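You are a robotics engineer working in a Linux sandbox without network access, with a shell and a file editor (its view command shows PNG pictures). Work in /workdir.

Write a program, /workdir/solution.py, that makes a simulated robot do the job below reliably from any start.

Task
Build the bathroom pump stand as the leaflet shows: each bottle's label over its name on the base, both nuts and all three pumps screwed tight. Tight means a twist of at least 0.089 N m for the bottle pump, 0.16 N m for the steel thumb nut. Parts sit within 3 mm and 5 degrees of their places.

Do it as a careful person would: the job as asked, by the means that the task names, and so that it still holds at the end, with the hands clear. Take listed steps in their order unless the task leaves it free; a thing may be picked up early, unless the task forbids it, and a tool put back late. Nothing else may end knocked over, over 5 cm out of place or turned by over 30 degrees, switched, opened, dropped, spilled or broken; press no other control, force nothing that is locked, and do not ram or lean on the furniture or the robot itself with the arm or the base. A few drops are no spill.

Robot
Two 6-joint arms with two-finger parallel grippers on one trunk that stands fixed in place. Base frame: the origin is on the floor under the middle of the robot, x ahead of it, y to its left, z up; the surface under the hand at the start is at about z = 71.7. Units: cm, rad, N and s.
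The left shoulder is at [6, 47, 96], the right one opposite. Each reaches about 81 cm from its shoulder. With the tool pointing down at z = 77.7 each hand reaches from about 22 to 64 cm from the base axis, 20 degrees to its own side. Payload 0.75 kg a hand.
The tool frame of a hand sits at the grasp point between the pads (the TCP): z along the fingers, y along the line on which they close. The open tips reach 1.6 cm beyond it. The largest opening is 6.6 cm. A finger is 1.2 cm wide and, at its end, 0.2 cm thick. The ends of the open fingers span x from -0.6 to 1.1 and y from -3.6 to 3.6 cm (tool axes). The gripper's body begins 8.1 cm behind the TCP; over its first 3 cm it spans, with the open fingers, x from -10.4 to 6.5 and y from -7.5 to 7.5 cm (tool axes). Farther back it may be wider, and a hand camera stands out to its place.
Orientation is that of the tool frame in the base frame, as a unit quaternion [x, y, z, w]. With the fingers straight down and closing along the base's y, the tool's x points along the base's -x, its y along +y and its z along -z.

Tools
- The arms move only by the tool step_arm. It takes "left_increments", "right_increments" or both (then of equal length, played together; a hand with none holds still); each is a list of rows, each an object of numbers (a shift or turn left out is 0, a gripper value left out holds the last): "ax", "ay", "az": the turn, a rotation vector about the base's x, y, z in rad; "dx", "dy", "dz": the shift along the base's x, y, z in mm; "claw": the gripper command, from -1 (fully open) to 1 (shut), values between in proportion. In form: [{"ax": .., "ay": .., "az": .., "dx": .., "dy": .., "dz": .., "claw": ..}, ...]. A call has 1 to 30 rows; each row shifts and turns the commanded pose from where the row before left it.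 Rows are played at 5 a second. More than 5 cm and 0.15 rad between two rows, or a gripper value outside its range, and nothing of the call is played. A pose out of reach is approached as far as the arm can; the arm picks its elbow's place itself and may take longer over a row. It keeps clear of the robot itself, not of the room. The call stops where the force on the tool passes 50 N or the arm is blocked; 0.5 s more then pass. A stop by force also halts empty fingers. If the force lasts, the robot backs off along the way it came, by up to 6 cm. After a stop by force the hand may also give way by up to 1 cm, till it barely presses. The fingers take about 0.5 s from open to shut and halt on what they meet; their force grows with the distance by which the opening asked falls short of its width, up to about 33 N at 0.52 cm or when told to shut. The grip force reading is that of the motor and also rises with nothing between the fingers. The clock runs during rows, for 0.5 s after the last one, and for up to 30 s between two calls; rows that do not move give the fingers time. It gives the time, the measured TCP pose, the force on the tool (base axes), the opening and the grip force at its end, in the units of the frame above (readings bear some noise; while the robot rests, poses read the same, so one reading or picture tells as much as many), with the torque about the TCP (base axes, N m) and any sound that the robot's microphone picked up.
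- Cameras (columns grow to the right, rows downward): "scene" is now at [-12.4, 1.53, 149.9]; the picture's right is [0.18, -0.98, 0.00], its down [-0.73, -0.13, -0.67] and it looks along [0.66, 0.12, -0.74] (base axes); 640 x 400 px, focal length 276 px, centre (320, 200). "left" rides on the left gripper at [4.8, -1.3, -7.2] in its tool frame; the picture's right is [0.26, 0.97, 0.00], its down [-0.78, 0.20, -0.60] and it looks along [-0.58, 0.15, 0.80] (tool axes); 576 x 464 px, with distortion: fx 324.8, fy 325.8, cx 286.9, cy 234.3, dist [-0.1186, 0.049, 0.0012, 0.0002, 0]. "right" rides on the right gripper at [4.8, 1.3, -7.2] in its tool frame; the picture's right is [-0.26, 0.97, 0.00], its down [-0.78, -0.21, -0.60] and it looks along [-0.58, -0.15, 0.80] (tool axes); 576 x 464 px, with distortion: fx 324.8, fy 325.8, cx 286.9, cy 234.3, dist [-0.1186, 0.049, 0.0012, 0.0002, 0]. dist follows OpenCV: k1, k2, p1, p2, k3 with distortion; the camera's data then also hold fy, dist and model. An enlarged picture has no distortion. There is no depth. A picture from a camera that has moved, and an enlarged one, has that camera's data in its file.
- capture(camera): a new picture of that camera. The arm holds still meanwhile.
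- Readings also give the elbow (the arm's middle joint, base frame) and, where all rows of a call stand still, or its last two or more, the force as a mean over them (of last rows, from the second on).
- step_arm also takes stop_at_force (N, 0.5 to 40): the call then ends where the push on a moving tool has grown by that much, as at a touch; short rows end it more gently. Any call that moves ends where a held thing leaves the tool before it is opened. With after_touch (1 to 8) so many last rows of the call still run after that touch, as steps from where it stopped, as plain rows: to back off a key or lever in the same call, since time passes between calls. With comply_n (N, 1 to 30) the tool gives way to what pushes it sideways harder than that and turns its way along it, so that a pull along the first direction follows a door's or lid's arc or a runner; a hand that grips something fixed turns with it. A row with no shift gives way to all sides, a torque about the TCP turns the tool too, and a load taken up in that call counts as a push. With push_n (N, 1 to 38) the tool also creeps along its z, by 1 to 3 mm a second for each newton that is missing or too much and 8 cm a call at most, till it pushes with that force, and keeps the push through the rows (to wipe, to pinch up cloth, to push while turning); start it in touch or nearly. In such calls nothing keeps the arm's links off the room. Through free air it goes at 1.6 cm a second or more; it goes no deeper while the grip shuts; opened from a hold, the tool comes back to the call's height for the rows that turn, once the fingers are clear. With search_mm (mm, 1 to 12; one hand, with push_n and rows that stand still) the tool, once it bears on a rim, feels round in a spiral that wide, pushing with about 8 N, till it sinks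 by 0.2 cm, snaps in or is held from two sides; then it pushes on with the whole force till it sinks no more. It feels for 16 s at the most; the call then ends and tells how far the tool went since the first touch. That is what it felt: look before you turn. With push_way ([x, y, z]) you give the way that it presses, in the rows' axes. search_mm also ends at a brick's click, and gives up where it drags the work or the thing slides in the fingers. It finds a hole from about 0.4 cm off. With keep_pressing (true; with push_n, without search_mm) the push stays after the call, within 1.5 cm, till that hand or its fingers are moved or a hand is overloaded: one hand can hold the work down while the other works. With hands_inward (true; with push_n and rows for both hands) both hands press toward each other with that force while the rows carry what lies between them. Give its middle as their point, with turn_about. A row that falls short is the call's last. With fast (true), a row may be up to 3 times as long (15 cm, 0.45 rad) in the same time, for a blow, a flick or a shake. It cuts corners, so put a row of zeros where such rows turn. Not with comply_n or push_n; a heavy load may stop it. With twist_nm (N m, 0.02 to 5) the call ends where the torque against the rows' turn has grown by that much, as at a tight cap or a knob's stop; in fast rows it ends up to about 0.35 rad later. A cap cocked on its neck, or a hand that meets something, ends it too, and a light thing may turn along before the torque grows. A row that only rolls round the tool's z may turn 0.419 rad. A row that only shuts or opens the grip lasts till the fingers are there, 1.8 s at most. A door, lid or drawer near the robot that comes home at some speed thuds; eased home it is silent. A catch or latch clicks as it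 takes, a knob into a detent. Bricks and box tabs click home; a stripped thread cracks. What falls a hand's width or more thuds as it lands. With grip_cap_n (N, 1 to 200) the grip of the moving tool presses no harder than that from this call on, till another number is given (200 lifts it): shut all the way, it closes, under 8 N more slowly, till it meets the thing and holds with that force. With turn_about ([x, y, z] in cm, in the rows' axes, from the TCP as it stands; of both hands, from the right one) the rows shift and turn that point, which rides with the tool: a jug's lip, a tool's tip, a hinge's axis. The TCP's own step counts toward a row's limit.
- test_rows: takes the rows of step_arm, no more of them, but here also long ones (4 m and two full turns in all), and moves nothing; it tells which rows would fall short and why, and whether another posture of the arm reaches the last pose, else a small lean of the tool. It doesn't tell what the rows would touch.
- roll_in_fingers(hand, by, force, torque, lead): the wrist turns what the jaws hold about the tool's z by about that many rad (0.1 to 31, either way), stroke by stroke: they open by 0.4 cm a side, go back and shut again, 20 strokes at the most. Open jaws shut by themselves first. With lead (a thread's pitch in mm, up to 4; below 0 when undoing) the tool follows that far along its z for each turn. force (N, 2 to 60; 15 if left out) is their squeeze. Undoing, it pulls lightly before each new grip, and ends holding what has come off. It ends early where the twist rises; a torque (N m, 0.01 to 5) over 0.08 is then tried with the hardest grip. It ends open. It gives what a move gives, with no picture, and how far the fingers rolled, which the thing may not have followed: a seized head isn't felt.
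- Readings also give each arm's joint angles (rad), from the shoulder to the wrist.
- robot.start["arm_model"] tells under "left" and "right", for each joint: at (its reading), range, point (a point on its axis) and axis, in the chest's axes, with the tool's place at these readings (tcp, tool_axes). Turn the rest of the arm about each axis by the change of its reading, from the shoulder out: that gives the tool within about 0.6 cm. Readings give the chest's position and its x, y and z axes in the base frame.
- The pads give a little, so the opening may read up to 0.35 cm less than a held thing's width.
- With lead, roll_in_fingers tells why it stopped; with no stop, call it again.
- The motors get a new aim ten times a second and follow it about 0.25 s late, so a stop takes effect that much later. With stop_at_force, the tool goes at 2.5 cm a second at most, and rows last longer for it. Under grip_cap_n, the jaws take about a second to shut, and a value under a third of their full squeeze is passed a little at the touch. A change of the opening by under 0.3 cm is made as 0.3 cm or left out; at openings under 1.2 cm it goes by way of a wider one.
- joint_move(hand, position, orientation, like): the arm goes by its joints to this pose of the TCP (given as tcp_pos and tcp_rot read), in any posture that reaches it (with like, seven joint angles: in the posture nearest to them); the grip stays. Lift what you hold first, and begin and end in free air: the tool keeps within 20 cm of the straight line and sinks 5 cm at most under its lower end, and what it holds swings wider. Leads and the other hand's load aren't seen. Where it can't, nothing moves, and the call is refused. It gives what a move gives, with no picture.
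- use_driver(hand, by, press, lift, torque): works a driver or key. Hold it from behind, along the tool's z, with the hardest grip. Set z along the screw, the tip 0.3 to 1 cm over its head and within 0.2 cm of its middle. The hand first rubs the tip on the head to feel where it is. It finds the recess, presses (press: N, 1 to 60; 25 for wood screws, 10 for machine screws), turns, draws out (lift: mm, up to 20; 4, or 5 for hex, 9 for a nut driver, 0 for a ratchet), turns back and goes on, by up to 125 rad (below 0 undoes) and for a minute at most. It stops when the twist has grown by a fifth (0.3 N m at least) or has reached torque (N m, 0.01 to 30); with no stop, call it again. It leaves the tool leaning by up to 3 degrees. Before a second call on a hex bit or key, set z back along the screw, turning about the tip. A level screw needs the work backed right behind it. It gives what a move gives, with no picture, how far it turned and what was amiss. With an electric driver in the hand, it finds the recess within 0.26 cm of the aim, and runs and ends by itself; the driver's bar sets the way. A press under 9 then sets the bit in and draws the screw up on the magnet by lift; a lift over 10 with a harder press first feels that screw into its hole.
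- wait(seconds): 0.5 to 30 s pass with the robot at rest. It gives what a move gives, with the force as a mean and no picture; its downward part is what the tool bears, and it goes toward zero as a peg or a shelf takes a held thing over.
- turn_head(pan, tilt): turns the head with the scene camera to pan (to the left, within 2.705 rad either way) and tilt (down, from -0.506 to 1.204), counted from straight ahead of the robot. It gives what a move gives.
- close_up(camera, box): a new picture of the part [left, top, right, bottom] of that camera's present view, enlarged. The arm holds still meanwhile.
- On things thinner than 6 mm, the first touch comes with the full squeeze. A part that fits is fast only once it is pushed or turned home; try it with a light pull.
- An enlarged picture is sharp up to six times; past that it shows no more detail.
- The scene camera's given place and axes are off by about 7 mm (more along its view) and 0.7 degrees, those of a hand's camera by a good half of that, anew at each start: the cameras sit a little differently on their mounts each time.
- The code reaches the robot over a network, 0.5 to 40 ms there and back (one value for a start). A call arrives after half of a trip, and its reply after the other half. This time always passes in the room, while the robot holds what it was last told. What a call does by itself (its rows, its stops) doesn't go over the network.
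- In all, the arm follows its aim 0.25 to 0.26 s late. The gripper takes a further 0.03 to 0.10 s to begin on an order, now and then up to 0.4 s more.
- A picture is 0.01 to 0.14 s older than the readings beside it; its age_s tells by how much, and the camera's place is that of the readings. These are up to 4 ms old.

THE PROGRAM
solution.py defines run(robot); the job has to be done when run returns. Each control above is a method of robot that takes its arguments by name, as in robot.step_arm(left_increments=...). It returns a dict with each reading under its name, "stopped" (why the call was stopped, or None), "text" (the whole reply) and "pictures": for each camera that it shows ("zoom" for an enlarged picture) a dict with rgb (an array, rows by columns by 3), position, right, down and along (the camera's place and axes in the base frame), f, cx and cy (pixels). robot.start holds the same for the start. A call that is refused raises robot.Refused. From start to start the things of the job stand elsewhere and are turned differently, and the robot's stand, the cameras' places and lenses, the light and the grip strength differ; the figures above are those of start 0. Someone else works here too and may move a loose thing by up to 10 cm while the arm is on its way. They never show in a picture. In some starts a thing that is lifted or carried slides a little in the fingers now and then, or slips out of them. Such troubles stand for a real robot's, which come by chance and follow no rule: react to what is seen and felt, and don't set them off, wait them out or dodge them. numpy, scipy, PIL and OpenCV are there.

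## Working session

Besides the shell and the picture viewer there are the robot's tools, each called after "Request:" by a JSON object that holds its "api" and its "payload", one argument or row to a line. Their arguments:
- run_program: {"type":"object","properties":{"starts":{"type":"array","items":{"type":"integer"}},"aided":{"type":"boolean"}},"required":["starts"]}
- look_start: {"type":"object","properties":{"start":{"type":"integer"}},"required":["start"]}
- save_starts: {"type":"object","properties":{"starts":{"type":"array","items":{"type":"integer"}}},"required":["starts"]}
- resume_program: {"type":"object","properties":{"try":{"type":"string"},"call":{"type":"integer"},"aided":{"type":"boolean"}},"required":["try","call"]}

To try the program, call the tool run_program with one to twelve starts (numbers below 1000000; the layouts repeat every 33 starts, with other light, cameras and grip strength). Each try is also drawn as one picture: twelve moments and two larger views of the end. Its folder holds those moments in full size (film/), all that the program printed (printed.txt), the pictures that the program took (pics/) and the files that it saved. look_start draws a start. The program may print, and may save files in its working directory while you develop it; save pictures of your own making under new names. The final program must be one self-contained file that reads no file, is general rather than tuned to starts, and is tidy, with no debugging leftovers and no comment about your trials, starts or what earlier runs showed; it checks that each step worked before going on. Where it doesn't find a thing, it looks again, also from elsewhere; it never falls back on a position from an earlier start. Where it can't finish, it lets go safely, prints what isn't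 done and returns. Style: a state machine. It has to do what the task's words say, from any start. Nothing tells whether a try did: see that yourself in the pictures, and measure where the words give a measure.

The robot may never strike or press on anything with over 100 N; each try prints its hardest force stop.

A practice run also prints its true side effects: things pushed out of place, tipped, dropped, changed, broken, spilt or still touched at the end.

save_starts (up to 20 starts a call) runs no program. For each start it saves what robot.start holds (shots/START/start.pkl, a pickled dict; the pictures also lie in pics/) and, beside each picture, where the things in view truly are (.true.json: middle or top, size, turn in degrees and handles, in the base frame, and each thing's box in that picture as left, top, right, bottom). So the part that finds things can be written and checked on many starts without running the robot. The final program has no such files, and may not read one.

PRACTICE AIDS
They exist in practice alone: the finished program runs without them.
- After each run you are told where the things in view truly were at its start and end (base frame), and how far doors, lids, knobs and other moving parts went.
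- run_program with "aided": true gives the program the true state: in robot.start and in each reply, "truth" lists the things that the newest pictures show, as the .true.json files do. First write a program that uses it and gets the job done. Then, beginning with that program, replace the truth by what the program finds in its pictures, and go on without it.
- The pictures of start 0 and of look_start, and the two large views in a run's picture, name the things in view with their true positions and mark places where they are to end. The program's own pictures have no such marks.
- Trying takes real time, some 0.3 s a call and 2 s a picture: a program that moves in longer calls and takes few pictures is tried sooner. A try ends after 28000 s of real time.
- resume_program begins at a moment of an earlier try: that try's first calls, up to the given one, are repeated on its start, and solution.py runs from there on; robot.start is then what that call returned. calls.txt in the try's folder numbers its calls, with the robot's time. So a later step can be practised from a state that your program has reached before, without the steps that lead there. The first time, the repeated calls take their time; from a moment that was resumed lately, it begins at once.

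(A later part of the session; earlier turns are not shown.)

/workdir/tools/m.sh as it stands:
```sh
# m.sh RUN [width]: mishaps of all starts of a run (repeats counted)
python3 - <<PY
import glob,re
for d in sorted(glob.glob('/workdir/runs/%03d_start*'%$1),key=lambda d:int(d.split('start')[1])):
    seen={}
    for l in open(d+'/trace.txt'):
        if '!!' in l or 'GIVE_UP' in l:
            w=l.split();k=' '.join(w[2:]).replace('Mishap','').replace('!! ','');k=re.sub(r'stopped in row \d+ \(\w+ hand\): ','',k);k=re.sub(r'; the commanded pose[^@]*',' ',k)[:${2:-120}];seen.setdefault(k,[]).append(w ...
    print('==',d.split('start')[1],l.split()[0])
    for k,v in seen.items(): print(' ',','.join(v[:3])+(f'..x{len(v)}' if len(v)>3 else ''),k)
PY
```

Request:
{"api": "run_program", "payload": {
  "starts": [36,45,48,52,49,34,35,37,41,44,50,51],
  "aided": true
}}

```text
start 36: the program ran to its end; ended at 297 s after 189 calls; force stops 0; side effects: none; picture: runs/041_start36/film.png
truly, at the start (base frame, cm): pump stand base middle [33.9, 17.0, 79.4], turned -70.0 degrees; square shampoo bottle middle [71.8, 28.0, 79.1], turned 80.0 degrees; square conditioner bottle middle [55.9, 22.3, 79.1], turned -113.0 degrees; square body wash bottle middle [46.0, 43.7, 79.1], turned 170.0 degrees; collar plate middle [52.1, 3.9, 74.3], turned -97.0 degrees; bottle pump middle [42.0, -13.3, 73.7], turned 137.0 degrees; bottle pump middle [34.6, -27.1, 73.7], turned 85.0 degrees; bottle pump middle [35.7, -17.7, 73.9], turned 145.0 degrees; steel thumb nut middle [33.1, -18.0, 73.1], turned 45.0 degrees; steel thumb nut middle [38.7, -43.3, 73.1], turned 39.0 degrees; wooden plate rest middle [52.1, 3.9, 73.2], turned -97.0 degrees; wooden pump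 holder middle [48.0, -27.8, 77.8], turned -97.0 degrees; pump stand leaflet middle [70.0, -5.3, 85.7], turned -88.0 degrees
truly, at the end (base frame, cm): pump stand base middle [33.9, 17.0, 79.4], turned -70.0 degrees; square shampoo bottle middle [71.8, 28.0, 79.1], turned 80.0 degrees; square conditioner bottle middle [55.9, 22.3, 79.1], turned -113.0 degrees; square body wash bottle middle [46.0, 43.7, 79.1], turned 170.0 degrees; collar plate middle [52.1, 3.9, 74.3], turned -97.0 degrees; bottle pump middle [42.0, -13.3, 73.7], turned 137.0 degrees; bottle pump middle [34.6, -27.1, 73.7], turned 85.0 degrees; bottle pump middle [35.7, -17.7, 73.9], turned 145.0 degrees; steel thumb nut middle [33.1, -18.0, 73.1], turned 45.0 degrees; steel thumb nut middle [38.7, -43.3, 73.1], turned 39.0 degrees
calls 189 clock 297 cpu 93 mishaps 0 PRINT Not done: the body wash bottle isn't in place; the conditioner bottle isn't in place; the shampoo bottle isn't in place; the plate isn't in place; the nut isn't in place; the nut isn't in place; the pump isn't in place; the pump isn't in place; the pump isn't in place

start 45: the program ran to its end; ended at 1234 s after 1152 calls; force stops 0; side effects: none; picture: runs/041_start45/film.png
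truly, at the start (base frame, cm): pump stand base middle [37.4, 5.2, 78.6], turned -96.0 degrees; square shampoo bottle middle [53.1, 40.1, 78.4], turned -52.0 degrees; square conditioner bottle middle [24.5, 24.6, 78.4], turned 110.0 degrees; square body wash bottle middle [38.8, 33.0, 78.4], turned -154.0 degrees; collar plate middle [48.4, 1.5, 73.5], turned -96.0 degrees; bottle pump middle [33.7, -18.2, 73.2], turned 105.0 degrees; bottle pump middle [32.2, -57.3, 72.9], turned 142.0 degrees; bottle pump middle [28.7, -18.2, 73.2], turned -87.0 degrees; steel thumb nut middle [45.5, -28.5, 72.4], turned 162.0 degrees; steel thumb nut middle [36.5, -21.9, 72.4], turned 114.0 degrees; wooden pump holder middle [27.7, -44.3, 82.9], turned 91.0 degrees; pump stand leaflet middle [63.2, -23.7, 84.9], turned -99.0 degrees; wooden plate rest middle [48.4, 1.5, 72.5], turned -96.0 degrees
truly, at the end (base frame, cm): pump stand base middle [37.6, 5.2, 78.6], turned -96.0 degrees; square shampoo bottle middle [38.2, 11.4, 79.2], turned -96.0 degrees; square conditioner bottle middle [37.6, 5.2, 79.2], turned -97.0 degrees; square body wash bottle middle [36.9, -1.0, 79.2], turned -97.0 degrees; collar plate middle [37.5, 5.2, 84.0], turned -96.0 degrees; bottle pump middle [36.9, 5.2, 81.9], turned -92.0 degrees; bottle pump middle [37.5, 11.6, 81.9], turned -105.0 degrees; bottle pump middle [36.2, -0.9, 81.9], turned -95.0 degrees; steel thumb nut middle [38.7, 16.7, 84.9], turned 93.0 degrees; steel thumb nut middle [36.4, -6.2, 84.9], turned 2.0 degrees; wooden pump holder middle [27.7, -44.3, 82.9], turned 91.0 degrees
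calls 1152 clock 1234 cpu 129 mishaps 2 PRINT The pump stand is built.

start 48: the program ran to its end; ended at 1193 s after 1132 calls; force stops 0; side effects: pumps plate is still touched; picture: runs/041_start48/film.png
truly, at the start (base frame, cm): pump stand base middle [25.4, 18.8, 78.1], turned 128.0 degrees; square shampoo bottle middle [34.6, 64.2, 77.9], turned -173.0 degrees; square conditioner bottle middle [37.0, 47.5, 73.5], turned -63.0 degrees; square body wash bottle middle [50.0, 28.4, 73.5], turned 147.0 degrees; collar plate middle [40.9, 29.8, 73.0], turned -60.0 degrees; bottle pump middle [45.0, -13.3, 73.5], turned 169.0 degrees; bottle pump middle [41.7, -27.2, 72.6], turned 113.0 degrees; bottle pump middle [55.3, -24.9, 72.6], turned -45.0 degrees; steel thumb nut middle [46.8, 11.3, 71.9], turned 114.0 degrees; steel thumb nut middle [58.7, 12.5, 71.9], turned -106.0 degrees; wooden plate rest middle [40.8, 29.8, 72.0], turned -60.0 degrees; pump stand leaflet middle [62.2, 33.1, 84.4], turned -59.0 degrees; wooden pump holder middle [49.0, -12.1, 76.6], turned -78.0 degrees
truly, at the end (base frame, cm): pump stand base middle [25.1, 19.2, 78.1], turned 128.0 degrees; square shampoo bottle middle [28.9, 14.3, 78.7], turned 127.0 degrees; square conditioner bottle middle [25.1, 19.2, 78.7], turned 127.0 degrees; square body wash bottle middle [21.3, 24.1, 78.7], turned 127.0 degrees; collar plate middle [25.2, 19.1, 83.5], turned -52.0 degrees; bottle pump middle [25.7, 19.6, 81.4], turned 128.0 degrees; bottle pump middle [21.8, 24.5, 81.4], turned 128.0 degrees; bottle pump middle [29.5, 14.7, 81.4], turned 128.0 degrees; steel thumb nut middle [32.2, 10.1, 84.4], turned -104.0 degrees; steel thumb nut middle [18.0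, 28.2, 84.5], turned 28.0 degrees
calls 1132 clock 1192 cpu 141 mishaps 4 PRINT The pump stand is built.

start 52: the program ran to its end; ended at 1147 s after 1111 calls; force stops 0; side effects: none; picture: runs/041_start52/film.png
truly, at the start (base frame, cm): pump stand base middle [35.5, 21.2, 78.8], turned -104.0 degrees; square shampoo bottle middle [48.3, 23.4, 78.6], turned 103.0 degrees; square conditioner bottle middle [49.8, 37.9, 78.6], turned 98.0 degrees; square body wash bottle middle [47.5, 46.8, 78.6], turned 92.0 degrees; collar plate middle [48.8, -1.3, 73.7], turned -83.0 degrees; bottle pump middle [59.0, -25.8, 73.3], turned 79.0 degrees; bottle pump middle [27.4, -2.1, 73.3], turned 145.0 degrees; bottle pump middle [35.8, -13.7, 73.1], turned 13.0 degrees; steel thumb nut middle [33.0, -20.7, 72.6], turned 47.0 degrees; steel thumb nut middle [28.7, -6.5, 72.6], turned -164.0 degrees; wooden plate rest middle [48.8, -1.3, 72.7], turned -83.0 degrees; wooden pump holder middle [53.2, -34.7, 83.1], turned 99.0 degrees
truly, at the end (base frame, cm): pump stand base middle [34.7, 21.4, 78.8], turned -108.0 degrees; square shampoo bottle middle [36.7, 27.3, 79.4], turned -110.0 degrees; square conditioner bottle middle [34.7, 21.4, 79.4], turned -110.0 degrees; square body wash bottle middle [32.8, 15.5, 79.4], turned -110.0 degrees; collar plate middle [34.7, 21.4, 84.2], turned -109.0 degrees; bottle pump middle [36.0, 27.5, 82.1], turned -108.0 degrees; bottle pump middle [34.1, 21.6, 82.1], turned -109.0 degrees; bottle pump middle [32.1, 15.7, 82.1], turned -110.0 degrees; steel thumb nut middle [38.4, 32.3, 85.1], turned -71.0 degrees; steel thumb nut middle [31.1, 10.5, 85.1], turned 78.0 degrees
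calls 1111 clock 1147 cpu 96 mishaps 0 PRINT The pump stand is built.

start 49: the program ran to its end; ended at 1141 s after 1071 calls; force stops 0; side effects: none; picture: runs/041_start49/film.png
truly, at the start (base frame, cm): pump stand base middle [25.7, 12.7, 79.2], turned -114.0 degrees; square shampoo bottle middle [23.1, 62.2, 79.0], turned -80.0 degrees; square conditioner bottle middle [34.5, 36.1, 79.0], turned -70.0 degrees; square body wash bottle middle [47.1, 57.3, 79.0], turned -17.0 degrees; collar plate middle [49.7, 18.0, 74.1], turned -81.0 degrees; bottle pump middle [34.3, -23.0, 73.8], turned 52.0 degrees; bottle pump middle [60.1, -14.2, 73.8], turned -153.0 degrees; bottle pump middle [35.1, -11.9, 73.8], turned 179.0 degrees; steel thumb nut middle [36.2, -39.8, 73.0], turned -71.0 degrees; wooden plate rest middle [49.7, 18.0, 73.1], turned -81.0 degrees; pump stand leaflet middle [69.9, 18.7, 85.6], turned -82.0 degrees; wooden pump holder middle [52.0, -17.2, 77.7], turned -78.0 degrees
truly, at the end (base frame, cm): pump stand base middle [25.4, 12.8, 79.2], turned -112.0 degrees; square shampoo bottle middle [27.7, 18.6, 79.8], turned -113.0 degrees; square conditioner bottle middle [25.4, 12.8, 79.8], turned -113.0 degrees; square body wash bottle middle [23.1, 7.1, 79.8], turned -113.0 degrees; collar plate middle [25.3, 12.9, 84.6], turned -112.0 degrees; bottle pump middle [22.5, 7.3, 82.5], turned -112.0 degrees; bottle pump middle [28.0, 18.0, 82.5], turned 28.0 degrees; bottle pump middle [24.7, 13.1, 82.5], turned -111.0 degrees; steel thumb nut middle [29.6, 23.5, 85.5], turned 97.0 degrees; steel thumb nut middle [21.2, 2.1, 85.5], turned 120.0 degrees
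calls 1071 clock 1140 cpu 113 mishaps 0 PRINT The pump stand is built.

start 34: the program ran to its end; ended at 1201 s after 1186 calls; force stops 0; side effects: none; picture: runs/041_start34/film.png
truly, at the start (base frame, cm): pump stand base middle [27.5, 16.5, 77.9], turned 90.0 degrees; square shampoo bottle middle [50.2, 46.6, 77.7], turned 113.0 degrees; square conditioner bottle middle [38.0, 14.7, 77.7], turned 85.0 degrees; square body wash bottle middle [33.4, 35.5, 77.7], turned -136.0 degrees; collar plate middle [47.2, 3.0, 72.9], turned -85.0 degrees; bottle pump middle [29.2, -19.6, 72.9], turned 96.0 degrees; bottle pump middle [32.4, -1.2, 72.5], turned 38.0 degrees; bottle pump middle [24.4, -7.1, 72.3], turned -175.0 degrees; steel thumb nut middle [53.3, -12.8, 71.7], turned 59.0 degrees; steel thumb nut middle [29.6, -20.6, 71.7], turned -4.0 degrees; wooden plate rest middle [47.2, 3.0, 71.8], turned -85.0 degrees; wooden pump holder middle [51.7, -28.1, 76.4], turned -89.0 degrees; pump stand leaflet middle [66.5, 13.4, 84.3], turned -88.0 degrees
truly, at the end (base frame, cm): pump stand base middle [26.3, 17.4, 77.9], turned 85.0 degrees; square shampoo bottle middle [25.7, 11.3, 78.5], turned 84.0 degrees; square conditioner bottle middle [26.3, 17.4, 78.5], turned 84.0 degrees; square body wash bottle middle [26.9, 23.6, 78.5], turned 83.0 degrees; collar plate middle [26.3, 17.4, 83.3], turned 85.0 degrees; bottle pump middle [26.4, 11.2, 81.2], turned 87.0 degrees; bottle pump middle [27.0, 17.4, 81.2], turned 86.0 degrees; bottle pump middle [27.6, 23.6, 81.2], turned 86.0 degrees; steel thumb nut middle [27.4, 28.9, 84.3], turned 124.0 degrees; steel thumb nut middle [25.3, 6.0, 84.3], turned 74.0 degrees
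calls 1186 clock 1201 cpu 102 mishaps 0 PRINT The pump stand is built.

start 35: the program ran to its end; ended at 1161 s after 1046 calls; force stops 0; side effects: none; picture: runs/041_start35/film.png
truly, at the start (base frame, cm): pump stand base middle [35.0, 0.1, 78.6], turned -76.0 degrees; square shampoo bottle middle [56.6, 28.4, 78.4], turned -92.0 degrees; square conditioner bottle middle [34.4, 19.8, 78.4], turned -53.0 degrees; square body wash bottle middle [44.9, 18.7, 78.4], turned -22.0 degrees; collar plate middle [54.6, -2.8, 73.6], turned -81.0 degrees; bottle pump middle [38.9, -17.8, 73.2], turned -19.0 degrees; bottle pump middle [31.2, -42.0, 73.2], turned 30.0 degrees; bottle pump middle [49.1, -52.3, 73.2], turned -50.0 degrees; steel thumb nut middle [51.5, -19.5, 72.4], turned 55.0 degrees; steel thumb nut middle [29.0, -55.4, 72.4], turned -160.0 degrees; wooden pump holder middle [43.7, -42.5, 82.9], turned 75.0 degrees; pump stand leaflet middle [73.2, -15.1, 85.0], turned -109.0 degrees; wooden plate rest middle [54.6, -2.8, 72.5], turned -81.0 degrees
truly, at the end (base frame, cm): pump stand base middle [35.0, 0.3, 78.6], turned -76.0 degrees; square shampoo bottle middle [33.5, 6.3, 79.2], turned -76.0 degrees; square conditioner bottle middle [35.0, 0.3, 79.2], turned -78.0 degrees; square body wash bottle middle [36.5, -5.7, 79.2], turned -76.0 degrees; collar plate middle [35.1, 0.2, 84.0], turned -76.0 degrees; bottle pump middle [34.3, 0.2, 81.9], turned -77.0 degrees; bottle pump middle [35.8, -5.9, 82.7], turned -78.0 degrees; bottle pump middle [49.1, -52.3, 73.2], turned -50.0 degrees; steel thumb nut middle [37.7, -10.9, 85.0], turned -30.0 degrees; steel thumb nut middle [32.3, 11.5, 85.0], turned 96.0 degrees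; wooden pump holder middle [43.7, -42.5, 82.9], turned 75.0 degrees
calls 1046 clock 1161 cpu 91 mishaps 1 PRINT Not done: the pump isn't tight; the pump isn't in place

start 37: the program ran to its end; ended at 1147 s after 1075 calls; force stops 0; side effects: none; picture: runs/041_start37/film.png
truly, at the start (base frame, cm): pump stand base middle [33.7, 8.1, 78.5], turned 72.0 degrees; square shampoo bottle middle [43.3, 28.5, 78.2], turned 125.0 degrees; square conditioner bottle middle [51.3, 39.1, 78.2], turned 150.0 degrees; square body wash bottle middle [33.6, 37.1, 78.2], turned -92.0 degrees; collar plate middle [53.9, 9.9, 73.4], turned -76.0 degrees; bottle pump middle [39.4, 4.7, 72.8], turned 136.0 degrees; bottle pump middle [57.2, -6.7, 73.6], turned 35.0 degrees; bottle pump middle [38.1, -3.0, 73.5], turned 31.0 degrees; steel thumb nut middle [51.6, -44.0, 72.2], turned 97.0 degrees; steel thumb nut middle [51.0, -7.1, 72.2], turned 141.0 degrees; wooden plate rest middle [53.9, 9.9, 72.3], turned -76.0 degrees; wooden pump holder middle [61.0, -21.3, 76.9], turned -76.0 degrees
truly, at the end (base frame, cm): pump stand base middle [33.7, 8.1, 78.5], turned 72.0 degrees; square shampoo bottle middle [31.8, 2.2, 79.0], turned 71.0 degrees; square conditioner bottle middle [33.7, 8.1, 79.0], turned 71.0 degrees; square body wash bottle middle [35.6, 14.0, 79.0], turned 71.0 degrees; collar plate middle [33.7, 8.2, 83.8], turned 72.0 degrees; bottle pump middle [34.4, 7.9, 81.8], turned 72.0 degrees; bottle pump middle [36.3, 13.8, 81.8], turned 72.0 degrees; bottle pump middle [32.5, 2.0, 81.8], turned 73.0 degrees; steel thumb nut middle [37.3, 19.0, 84.8], turned 160.0 degrees; steel thumb nut middle [30.2, -2.9, 84.8], turned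 -169.0 degrees
calls 1075 clock 1146 cpu 99 mishaps 0 PRINT The pump stand is built.

start 41: the program ran to its end; ended at 1228 s after 1210 calls; force stops 0; side effects: none; picture: runs/041_start41/film.png
truly, at the start (base frame, cm): pump stand base middle [44.1, 18.6, 79.8], turned -104.0 degrees; square shampoo bottle middle [71.8, 33.3, 79.5], turned 91.0 degrees; square conditioner bottle middle [57.6, 56.0, 79.5], turned -135.0 degrees; square body wash bottle middle [58.2, 31.7, 79.5], turned 47.0 degrees; collar plate middle [52.6, -2.6, 74.7], turned -96.0 degrees; bottle pump middle [31.2, -3.9, 74.1], turned 78.0 degrees; bottle pump middle [51.4, -49.4, 74.3], turned -33.0 degrees; bottle pump middle [58.0, -18.1, 74.3], turned -40.0 degrees; steel thumb nut middle [57.1, -13.6, 73.5], turned -94.0 degrees; steel thumb nut middle [26.4, -0.8, 73.5], turned -178.0 degrees; wooden pump holder middle [48.5, -34.3, 78.2], turned -96.0 degrees; wooden plate rest middle [52.6, -2.6, 73.6], turned -96.0 degrees
truly, at the end (base frame, cm): pump stand base middle [43.8, 18.5, 79.8], turned -107.0 degrees; square shampoo bottle middle [45.6, 24.4, 80.3], turned -109.0 degrees; square conditioner bottle middle [43.8, 18.5, 80.3], turned -108.0 degrees; square body wash bottle middle [42.0, 12.6, 80.3], turned -108.0 degrees; collar plate middle [43.9, 18.6, 85.1], turned -107.0 degrees; bottle pump middle [41.3, 12.8, 83.1], turned -108.0 degrees; bottle pump middle [45.0, 24.6, 83.1], turned -105.0 degrees; bottle pump middle [43.1, 18.7, 83.1], turned -106.0 degrees; steel thumb nut middle [40.4, 7.5, 86.1], turned -29.0 degrees; steel thumb nut middle [47.2, 29.5, 86.1], turned 64.0 degrees
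calls 1210 clock 1228 cpu 92 mishaps 0 PRINT The pump stand is built.

start 44: the program ran to its end; ended at 1370 s after 1216 calls; force stops 0; side effects: none; picture: runs/041_start44/film.png
truly, at the start (base frame, cm): pump stand base middle [32.9, -3.2, 79.9], turned 129.0 degrees; square shampoo bottle middle [24.8, 19.2, 79.7], turned -178.0 degrees; square conditioner bottle middle [36.8, 45.9, 79.7], turned -69.0 degrees; square body wash bottle middle [23.5, 26.2, 79.7], turned 29.0 degrees; collar plate middle [48.6, 4.2, 74.8], turned -65.0 degrees; bottle pump middle [45.3, -38.4, 74.4], turned -127.0 degrees; bottle pump middle [70.8, -34.6, 74.2], turned -48.0 degrees; bottle pump middle [49.5, -12.5, 74.0], turned -80.0 degrees; steel thumb nut middle [45.1, -17.2, 73.7], turned -36.0 degrees; steel thumb nut middle [40.4, -27.3, 73.7], turned -48.0 degrees; wooden plate rest middle [48.6, 4.2, 73.8], turned -65.0 degrees; pump stand leaflet middle [67.3, 19.4, 86.2], turned -76.0 degrees
truly, at the end (base frame, cm): pump stand base middle [33.1, -3.9, 79.9], turned 125.0 degrees; square shampoo bottle middle [36.6, -8.9, 80.5], turned 124.0 degrees; square conditioner bottle middle [33.1, -3.9, 80.5], turned 123.0 degrees; square body wash bottle middle [29.6, 1.2, 80.5], turned 123.0 degrees; collar plate middle [33.1, -3.9, 85.3], turned -55.0 degrees; bottle pump middle [33.7, -3.5, 83.2], turned 124.0 degrees; bottle pump middle [37.2, -8.6, 83.2], turned 125.0 degrees; bottle pump middle [30.2, 1.6, 83.2], turned 123.0 degrees; steel thumb nut middle [39.7, -13.3, 86.2], turned 63.0 degrees; steel thumb nut middle [26.6, 5.6, 86.2], turned 50.0 degrees
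calls 1216 clock 1370 cpu 181 mishaps 5 PRINT The pump stand is built.

start 50: the program ran to its end; ended at 1312 s after 1192 calls; force stops 0; side effects: none; picture: runs/041_start50/film.png
truly, at the start (base frame, cm): pump stand base middle [41.1, 8.7, 78.1], turned -79.0 degrees; square shampoo bottle middle [48.8, 28.4, 77.9], turned 119.0 degrees; square conditioner bottle middle [34.2, 33.6, 77.9], turned 29.0 degrees; square body wash bottle middle [48.3, 41.5, 77.9], turned 167.0 degrees; collar plate middle [54.3, 11.2, 73.0], turned -79.0 degrees; bottle pump middle [38.7, -12.7, 72.7], turned 1.0 degrees; bottle pump middle [58.4, -26.3, 73.5], turned -98.0 degrees; bottle pump middle [47.8, 3.8, 72.7], turned 163.0 degrees; steel thumb nut middle [27.9, 5.4, 71.9], turned -24.0 degrees; steel thumb nut middle [70.2, -29.8, 71.9], turned -113.0 degrees; wooden plate rest middle [54.3, 11.2, 72.0], turned -79.0 degrees; pump stand leaflet middle [69.2, 18.1, 84.5], turned -80.0 degrees; wooden pump holder middle [51.5, -24.7, 76.6], turned -74.0 degrees
truly, at the end (base frame, cm): pump stand base middle [40.6, 9.0, 78.1], turned -80.0 degrees; square shampoo bottle middle [39.5, 15.1, 78.7], turned -81.0 degrees; square conditioner bottle middle [40.6, 9.0, 78.7], turned -81.0 degrees; square body wash bottle middle [41.7, 2.9, 78.7], turned -81.0 degrees; collar plate middle [40.6, 8.9, 83.5], turned 100.0 degrees; bottle pump middle [39.9, 8.9, 81.4], turned -80.0 degrees; bottle pump middle [41.0, 2.8, 81.4], turned -82.0 degrees; bottle pump middle [38.8, 15.0, 81.4], turned -80.0 degrees; steel thumb nut middle [38.6, 20.3, 84.4], turned -110.0 degrees; steel thumb nut middle [42.6, -2.3, 84.4], turned 147.0 degrees
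calls 1192 clock 1311 cpu 144 mishaps 3 PRINT The pump stand is built.

start 51: the program ran to its end; ended at 1277 s after 1146 calls; force stops 0; side effects: none; picture: runs/041_start51/film.png
truly, at the start (base frame, cm): pump stand base middle [36.6, -9.4, 78.2], turned -101.0 degrees; square shampoo bottle middle [25.9, 15.5, 78.0], turned -89.0 degrees; square conditioner bottle middle [53.0, 43.3, 78.0], turned 126.0 degrees; square body wash bottle middle [51.9, 26.5, 78.0], turned 104.0 degrees; collar plate middle [49.8, 7.2, 73.1], turned -96.0 degrees; bottle pump middle [62.3, -18.5, 73.6], turned -40.0 degrees; bottle pump middle [48.0, -41.2, 72.8], turned -150.0 degrees; bottle pump middle [69.4, -21.0, 72.4], turned 33.0 degrees; steel thumb nut middle [37.2, -37.5, 72.0], turned -149.0 degrees; wooden plate rest middle [49.8, 7.2, 72.1], turned -96.0 degrees; wooden pump holder middle [60.4, -28.6, 76.7], turned -74.0 degrees; pump stand leaflet middle [71.6, 8.0, 84.6], turned -74.0 degrees
truly, at the end (base frame, cm): pump stand base middle [36.6, -9.3, 78.2], turned -101.0 degrees; square shampoo bottle middle [37.8, -3.2, 78.8], turned -102.0 degrees; square conditioner bottle middle [36.6, -9.3, 78.8], turned -102.0 degrees; square body wash bottle middle [35.4, -15.4, 78.8], turned -102.0 degrees; collar plate middle [36.6, -9.4, 83.6], turned -101.0 degrees; bottle pump middle [37.1, -3.1, 81.5], turned -101.0 degrees; bottle pump middle [34.7, -15.2, 81.5], turned -100.0 degrees; bottle pump middle [35.9, -9.1, 81.5], turned -100.0 degrees; steel thumb nut middle [38.8, 2.0, 84.5], turned -156.0 degrees; steel thumb nut middle [34.4, -20.5, 84.5], turned 86.0 degrees
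calls 1146 clock 1276 cpu 143 mishaps 0 PRINT The pump stand is built.
```

```bash
cd /workdir && sh tools/m.sh 41
```

```text
== 34 1186
== 35 1046
  708 SEAT pump2 ("the pump doesn't go in") @ seat
  1045 GIVE_UP pump0
== 36 189
  189 GIVE_UP -
== 37 1075
== 41 1210
== 44 1216
  78 EXAMINE pump1 ("the pump isn't where it was thought") @ examine
  549 TURN nut0 ('the held thing left the tool @ play<follow<twist<_screw<turn
  600 GRASP pump2 ('the fingers have met something') @ reach<grasp
  615 GRASP pump2 ("the pump isn't where it was") @ grasp
  626 EXAMINE pump2 ("the pump isn't where it was thought") @ examine
== 45 1152
  462 EXAMINE nut1 ("the nut isn't where it was thought") @ examine
  927 TURN pump1 ('the held thing left the tool @ play<follow<twist<_screw<turn
== 48 1132
  63 EXAMINE conditioner ("the bottle isn't where it was thought") @ examine
  112,126 SHOVE - ('out of reach') @ play<follow<reach<shove
  286 GRASP nut0 ("the nut isn't where it was") @ grasp
== 49 1071
== 50 1192
  77 EXAMINE pump2 ("the pump isn't where it was thought") @ examine
  158 GRASP shampoo ('the held thing left the tool @ play<follow<pass_through<grasp
  214 GRASP conditioner ('the held thing left the tool @ play<follow<pass_through<grasp
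== 51 1146
== 52 1111
```

```bash
cd /workdir && wc -l src/*.py
```

```text
   267 src/a_geometry.py
   174 src/b_parts.py
   180 src/c_view.py
   122 src/d_search.py
   356 src/e_arm.py
   253 src/f_world.py
   366 src/g_plan.py
   607 src/h_eyes.py
   544 src/i_job.py
  2869 total
```

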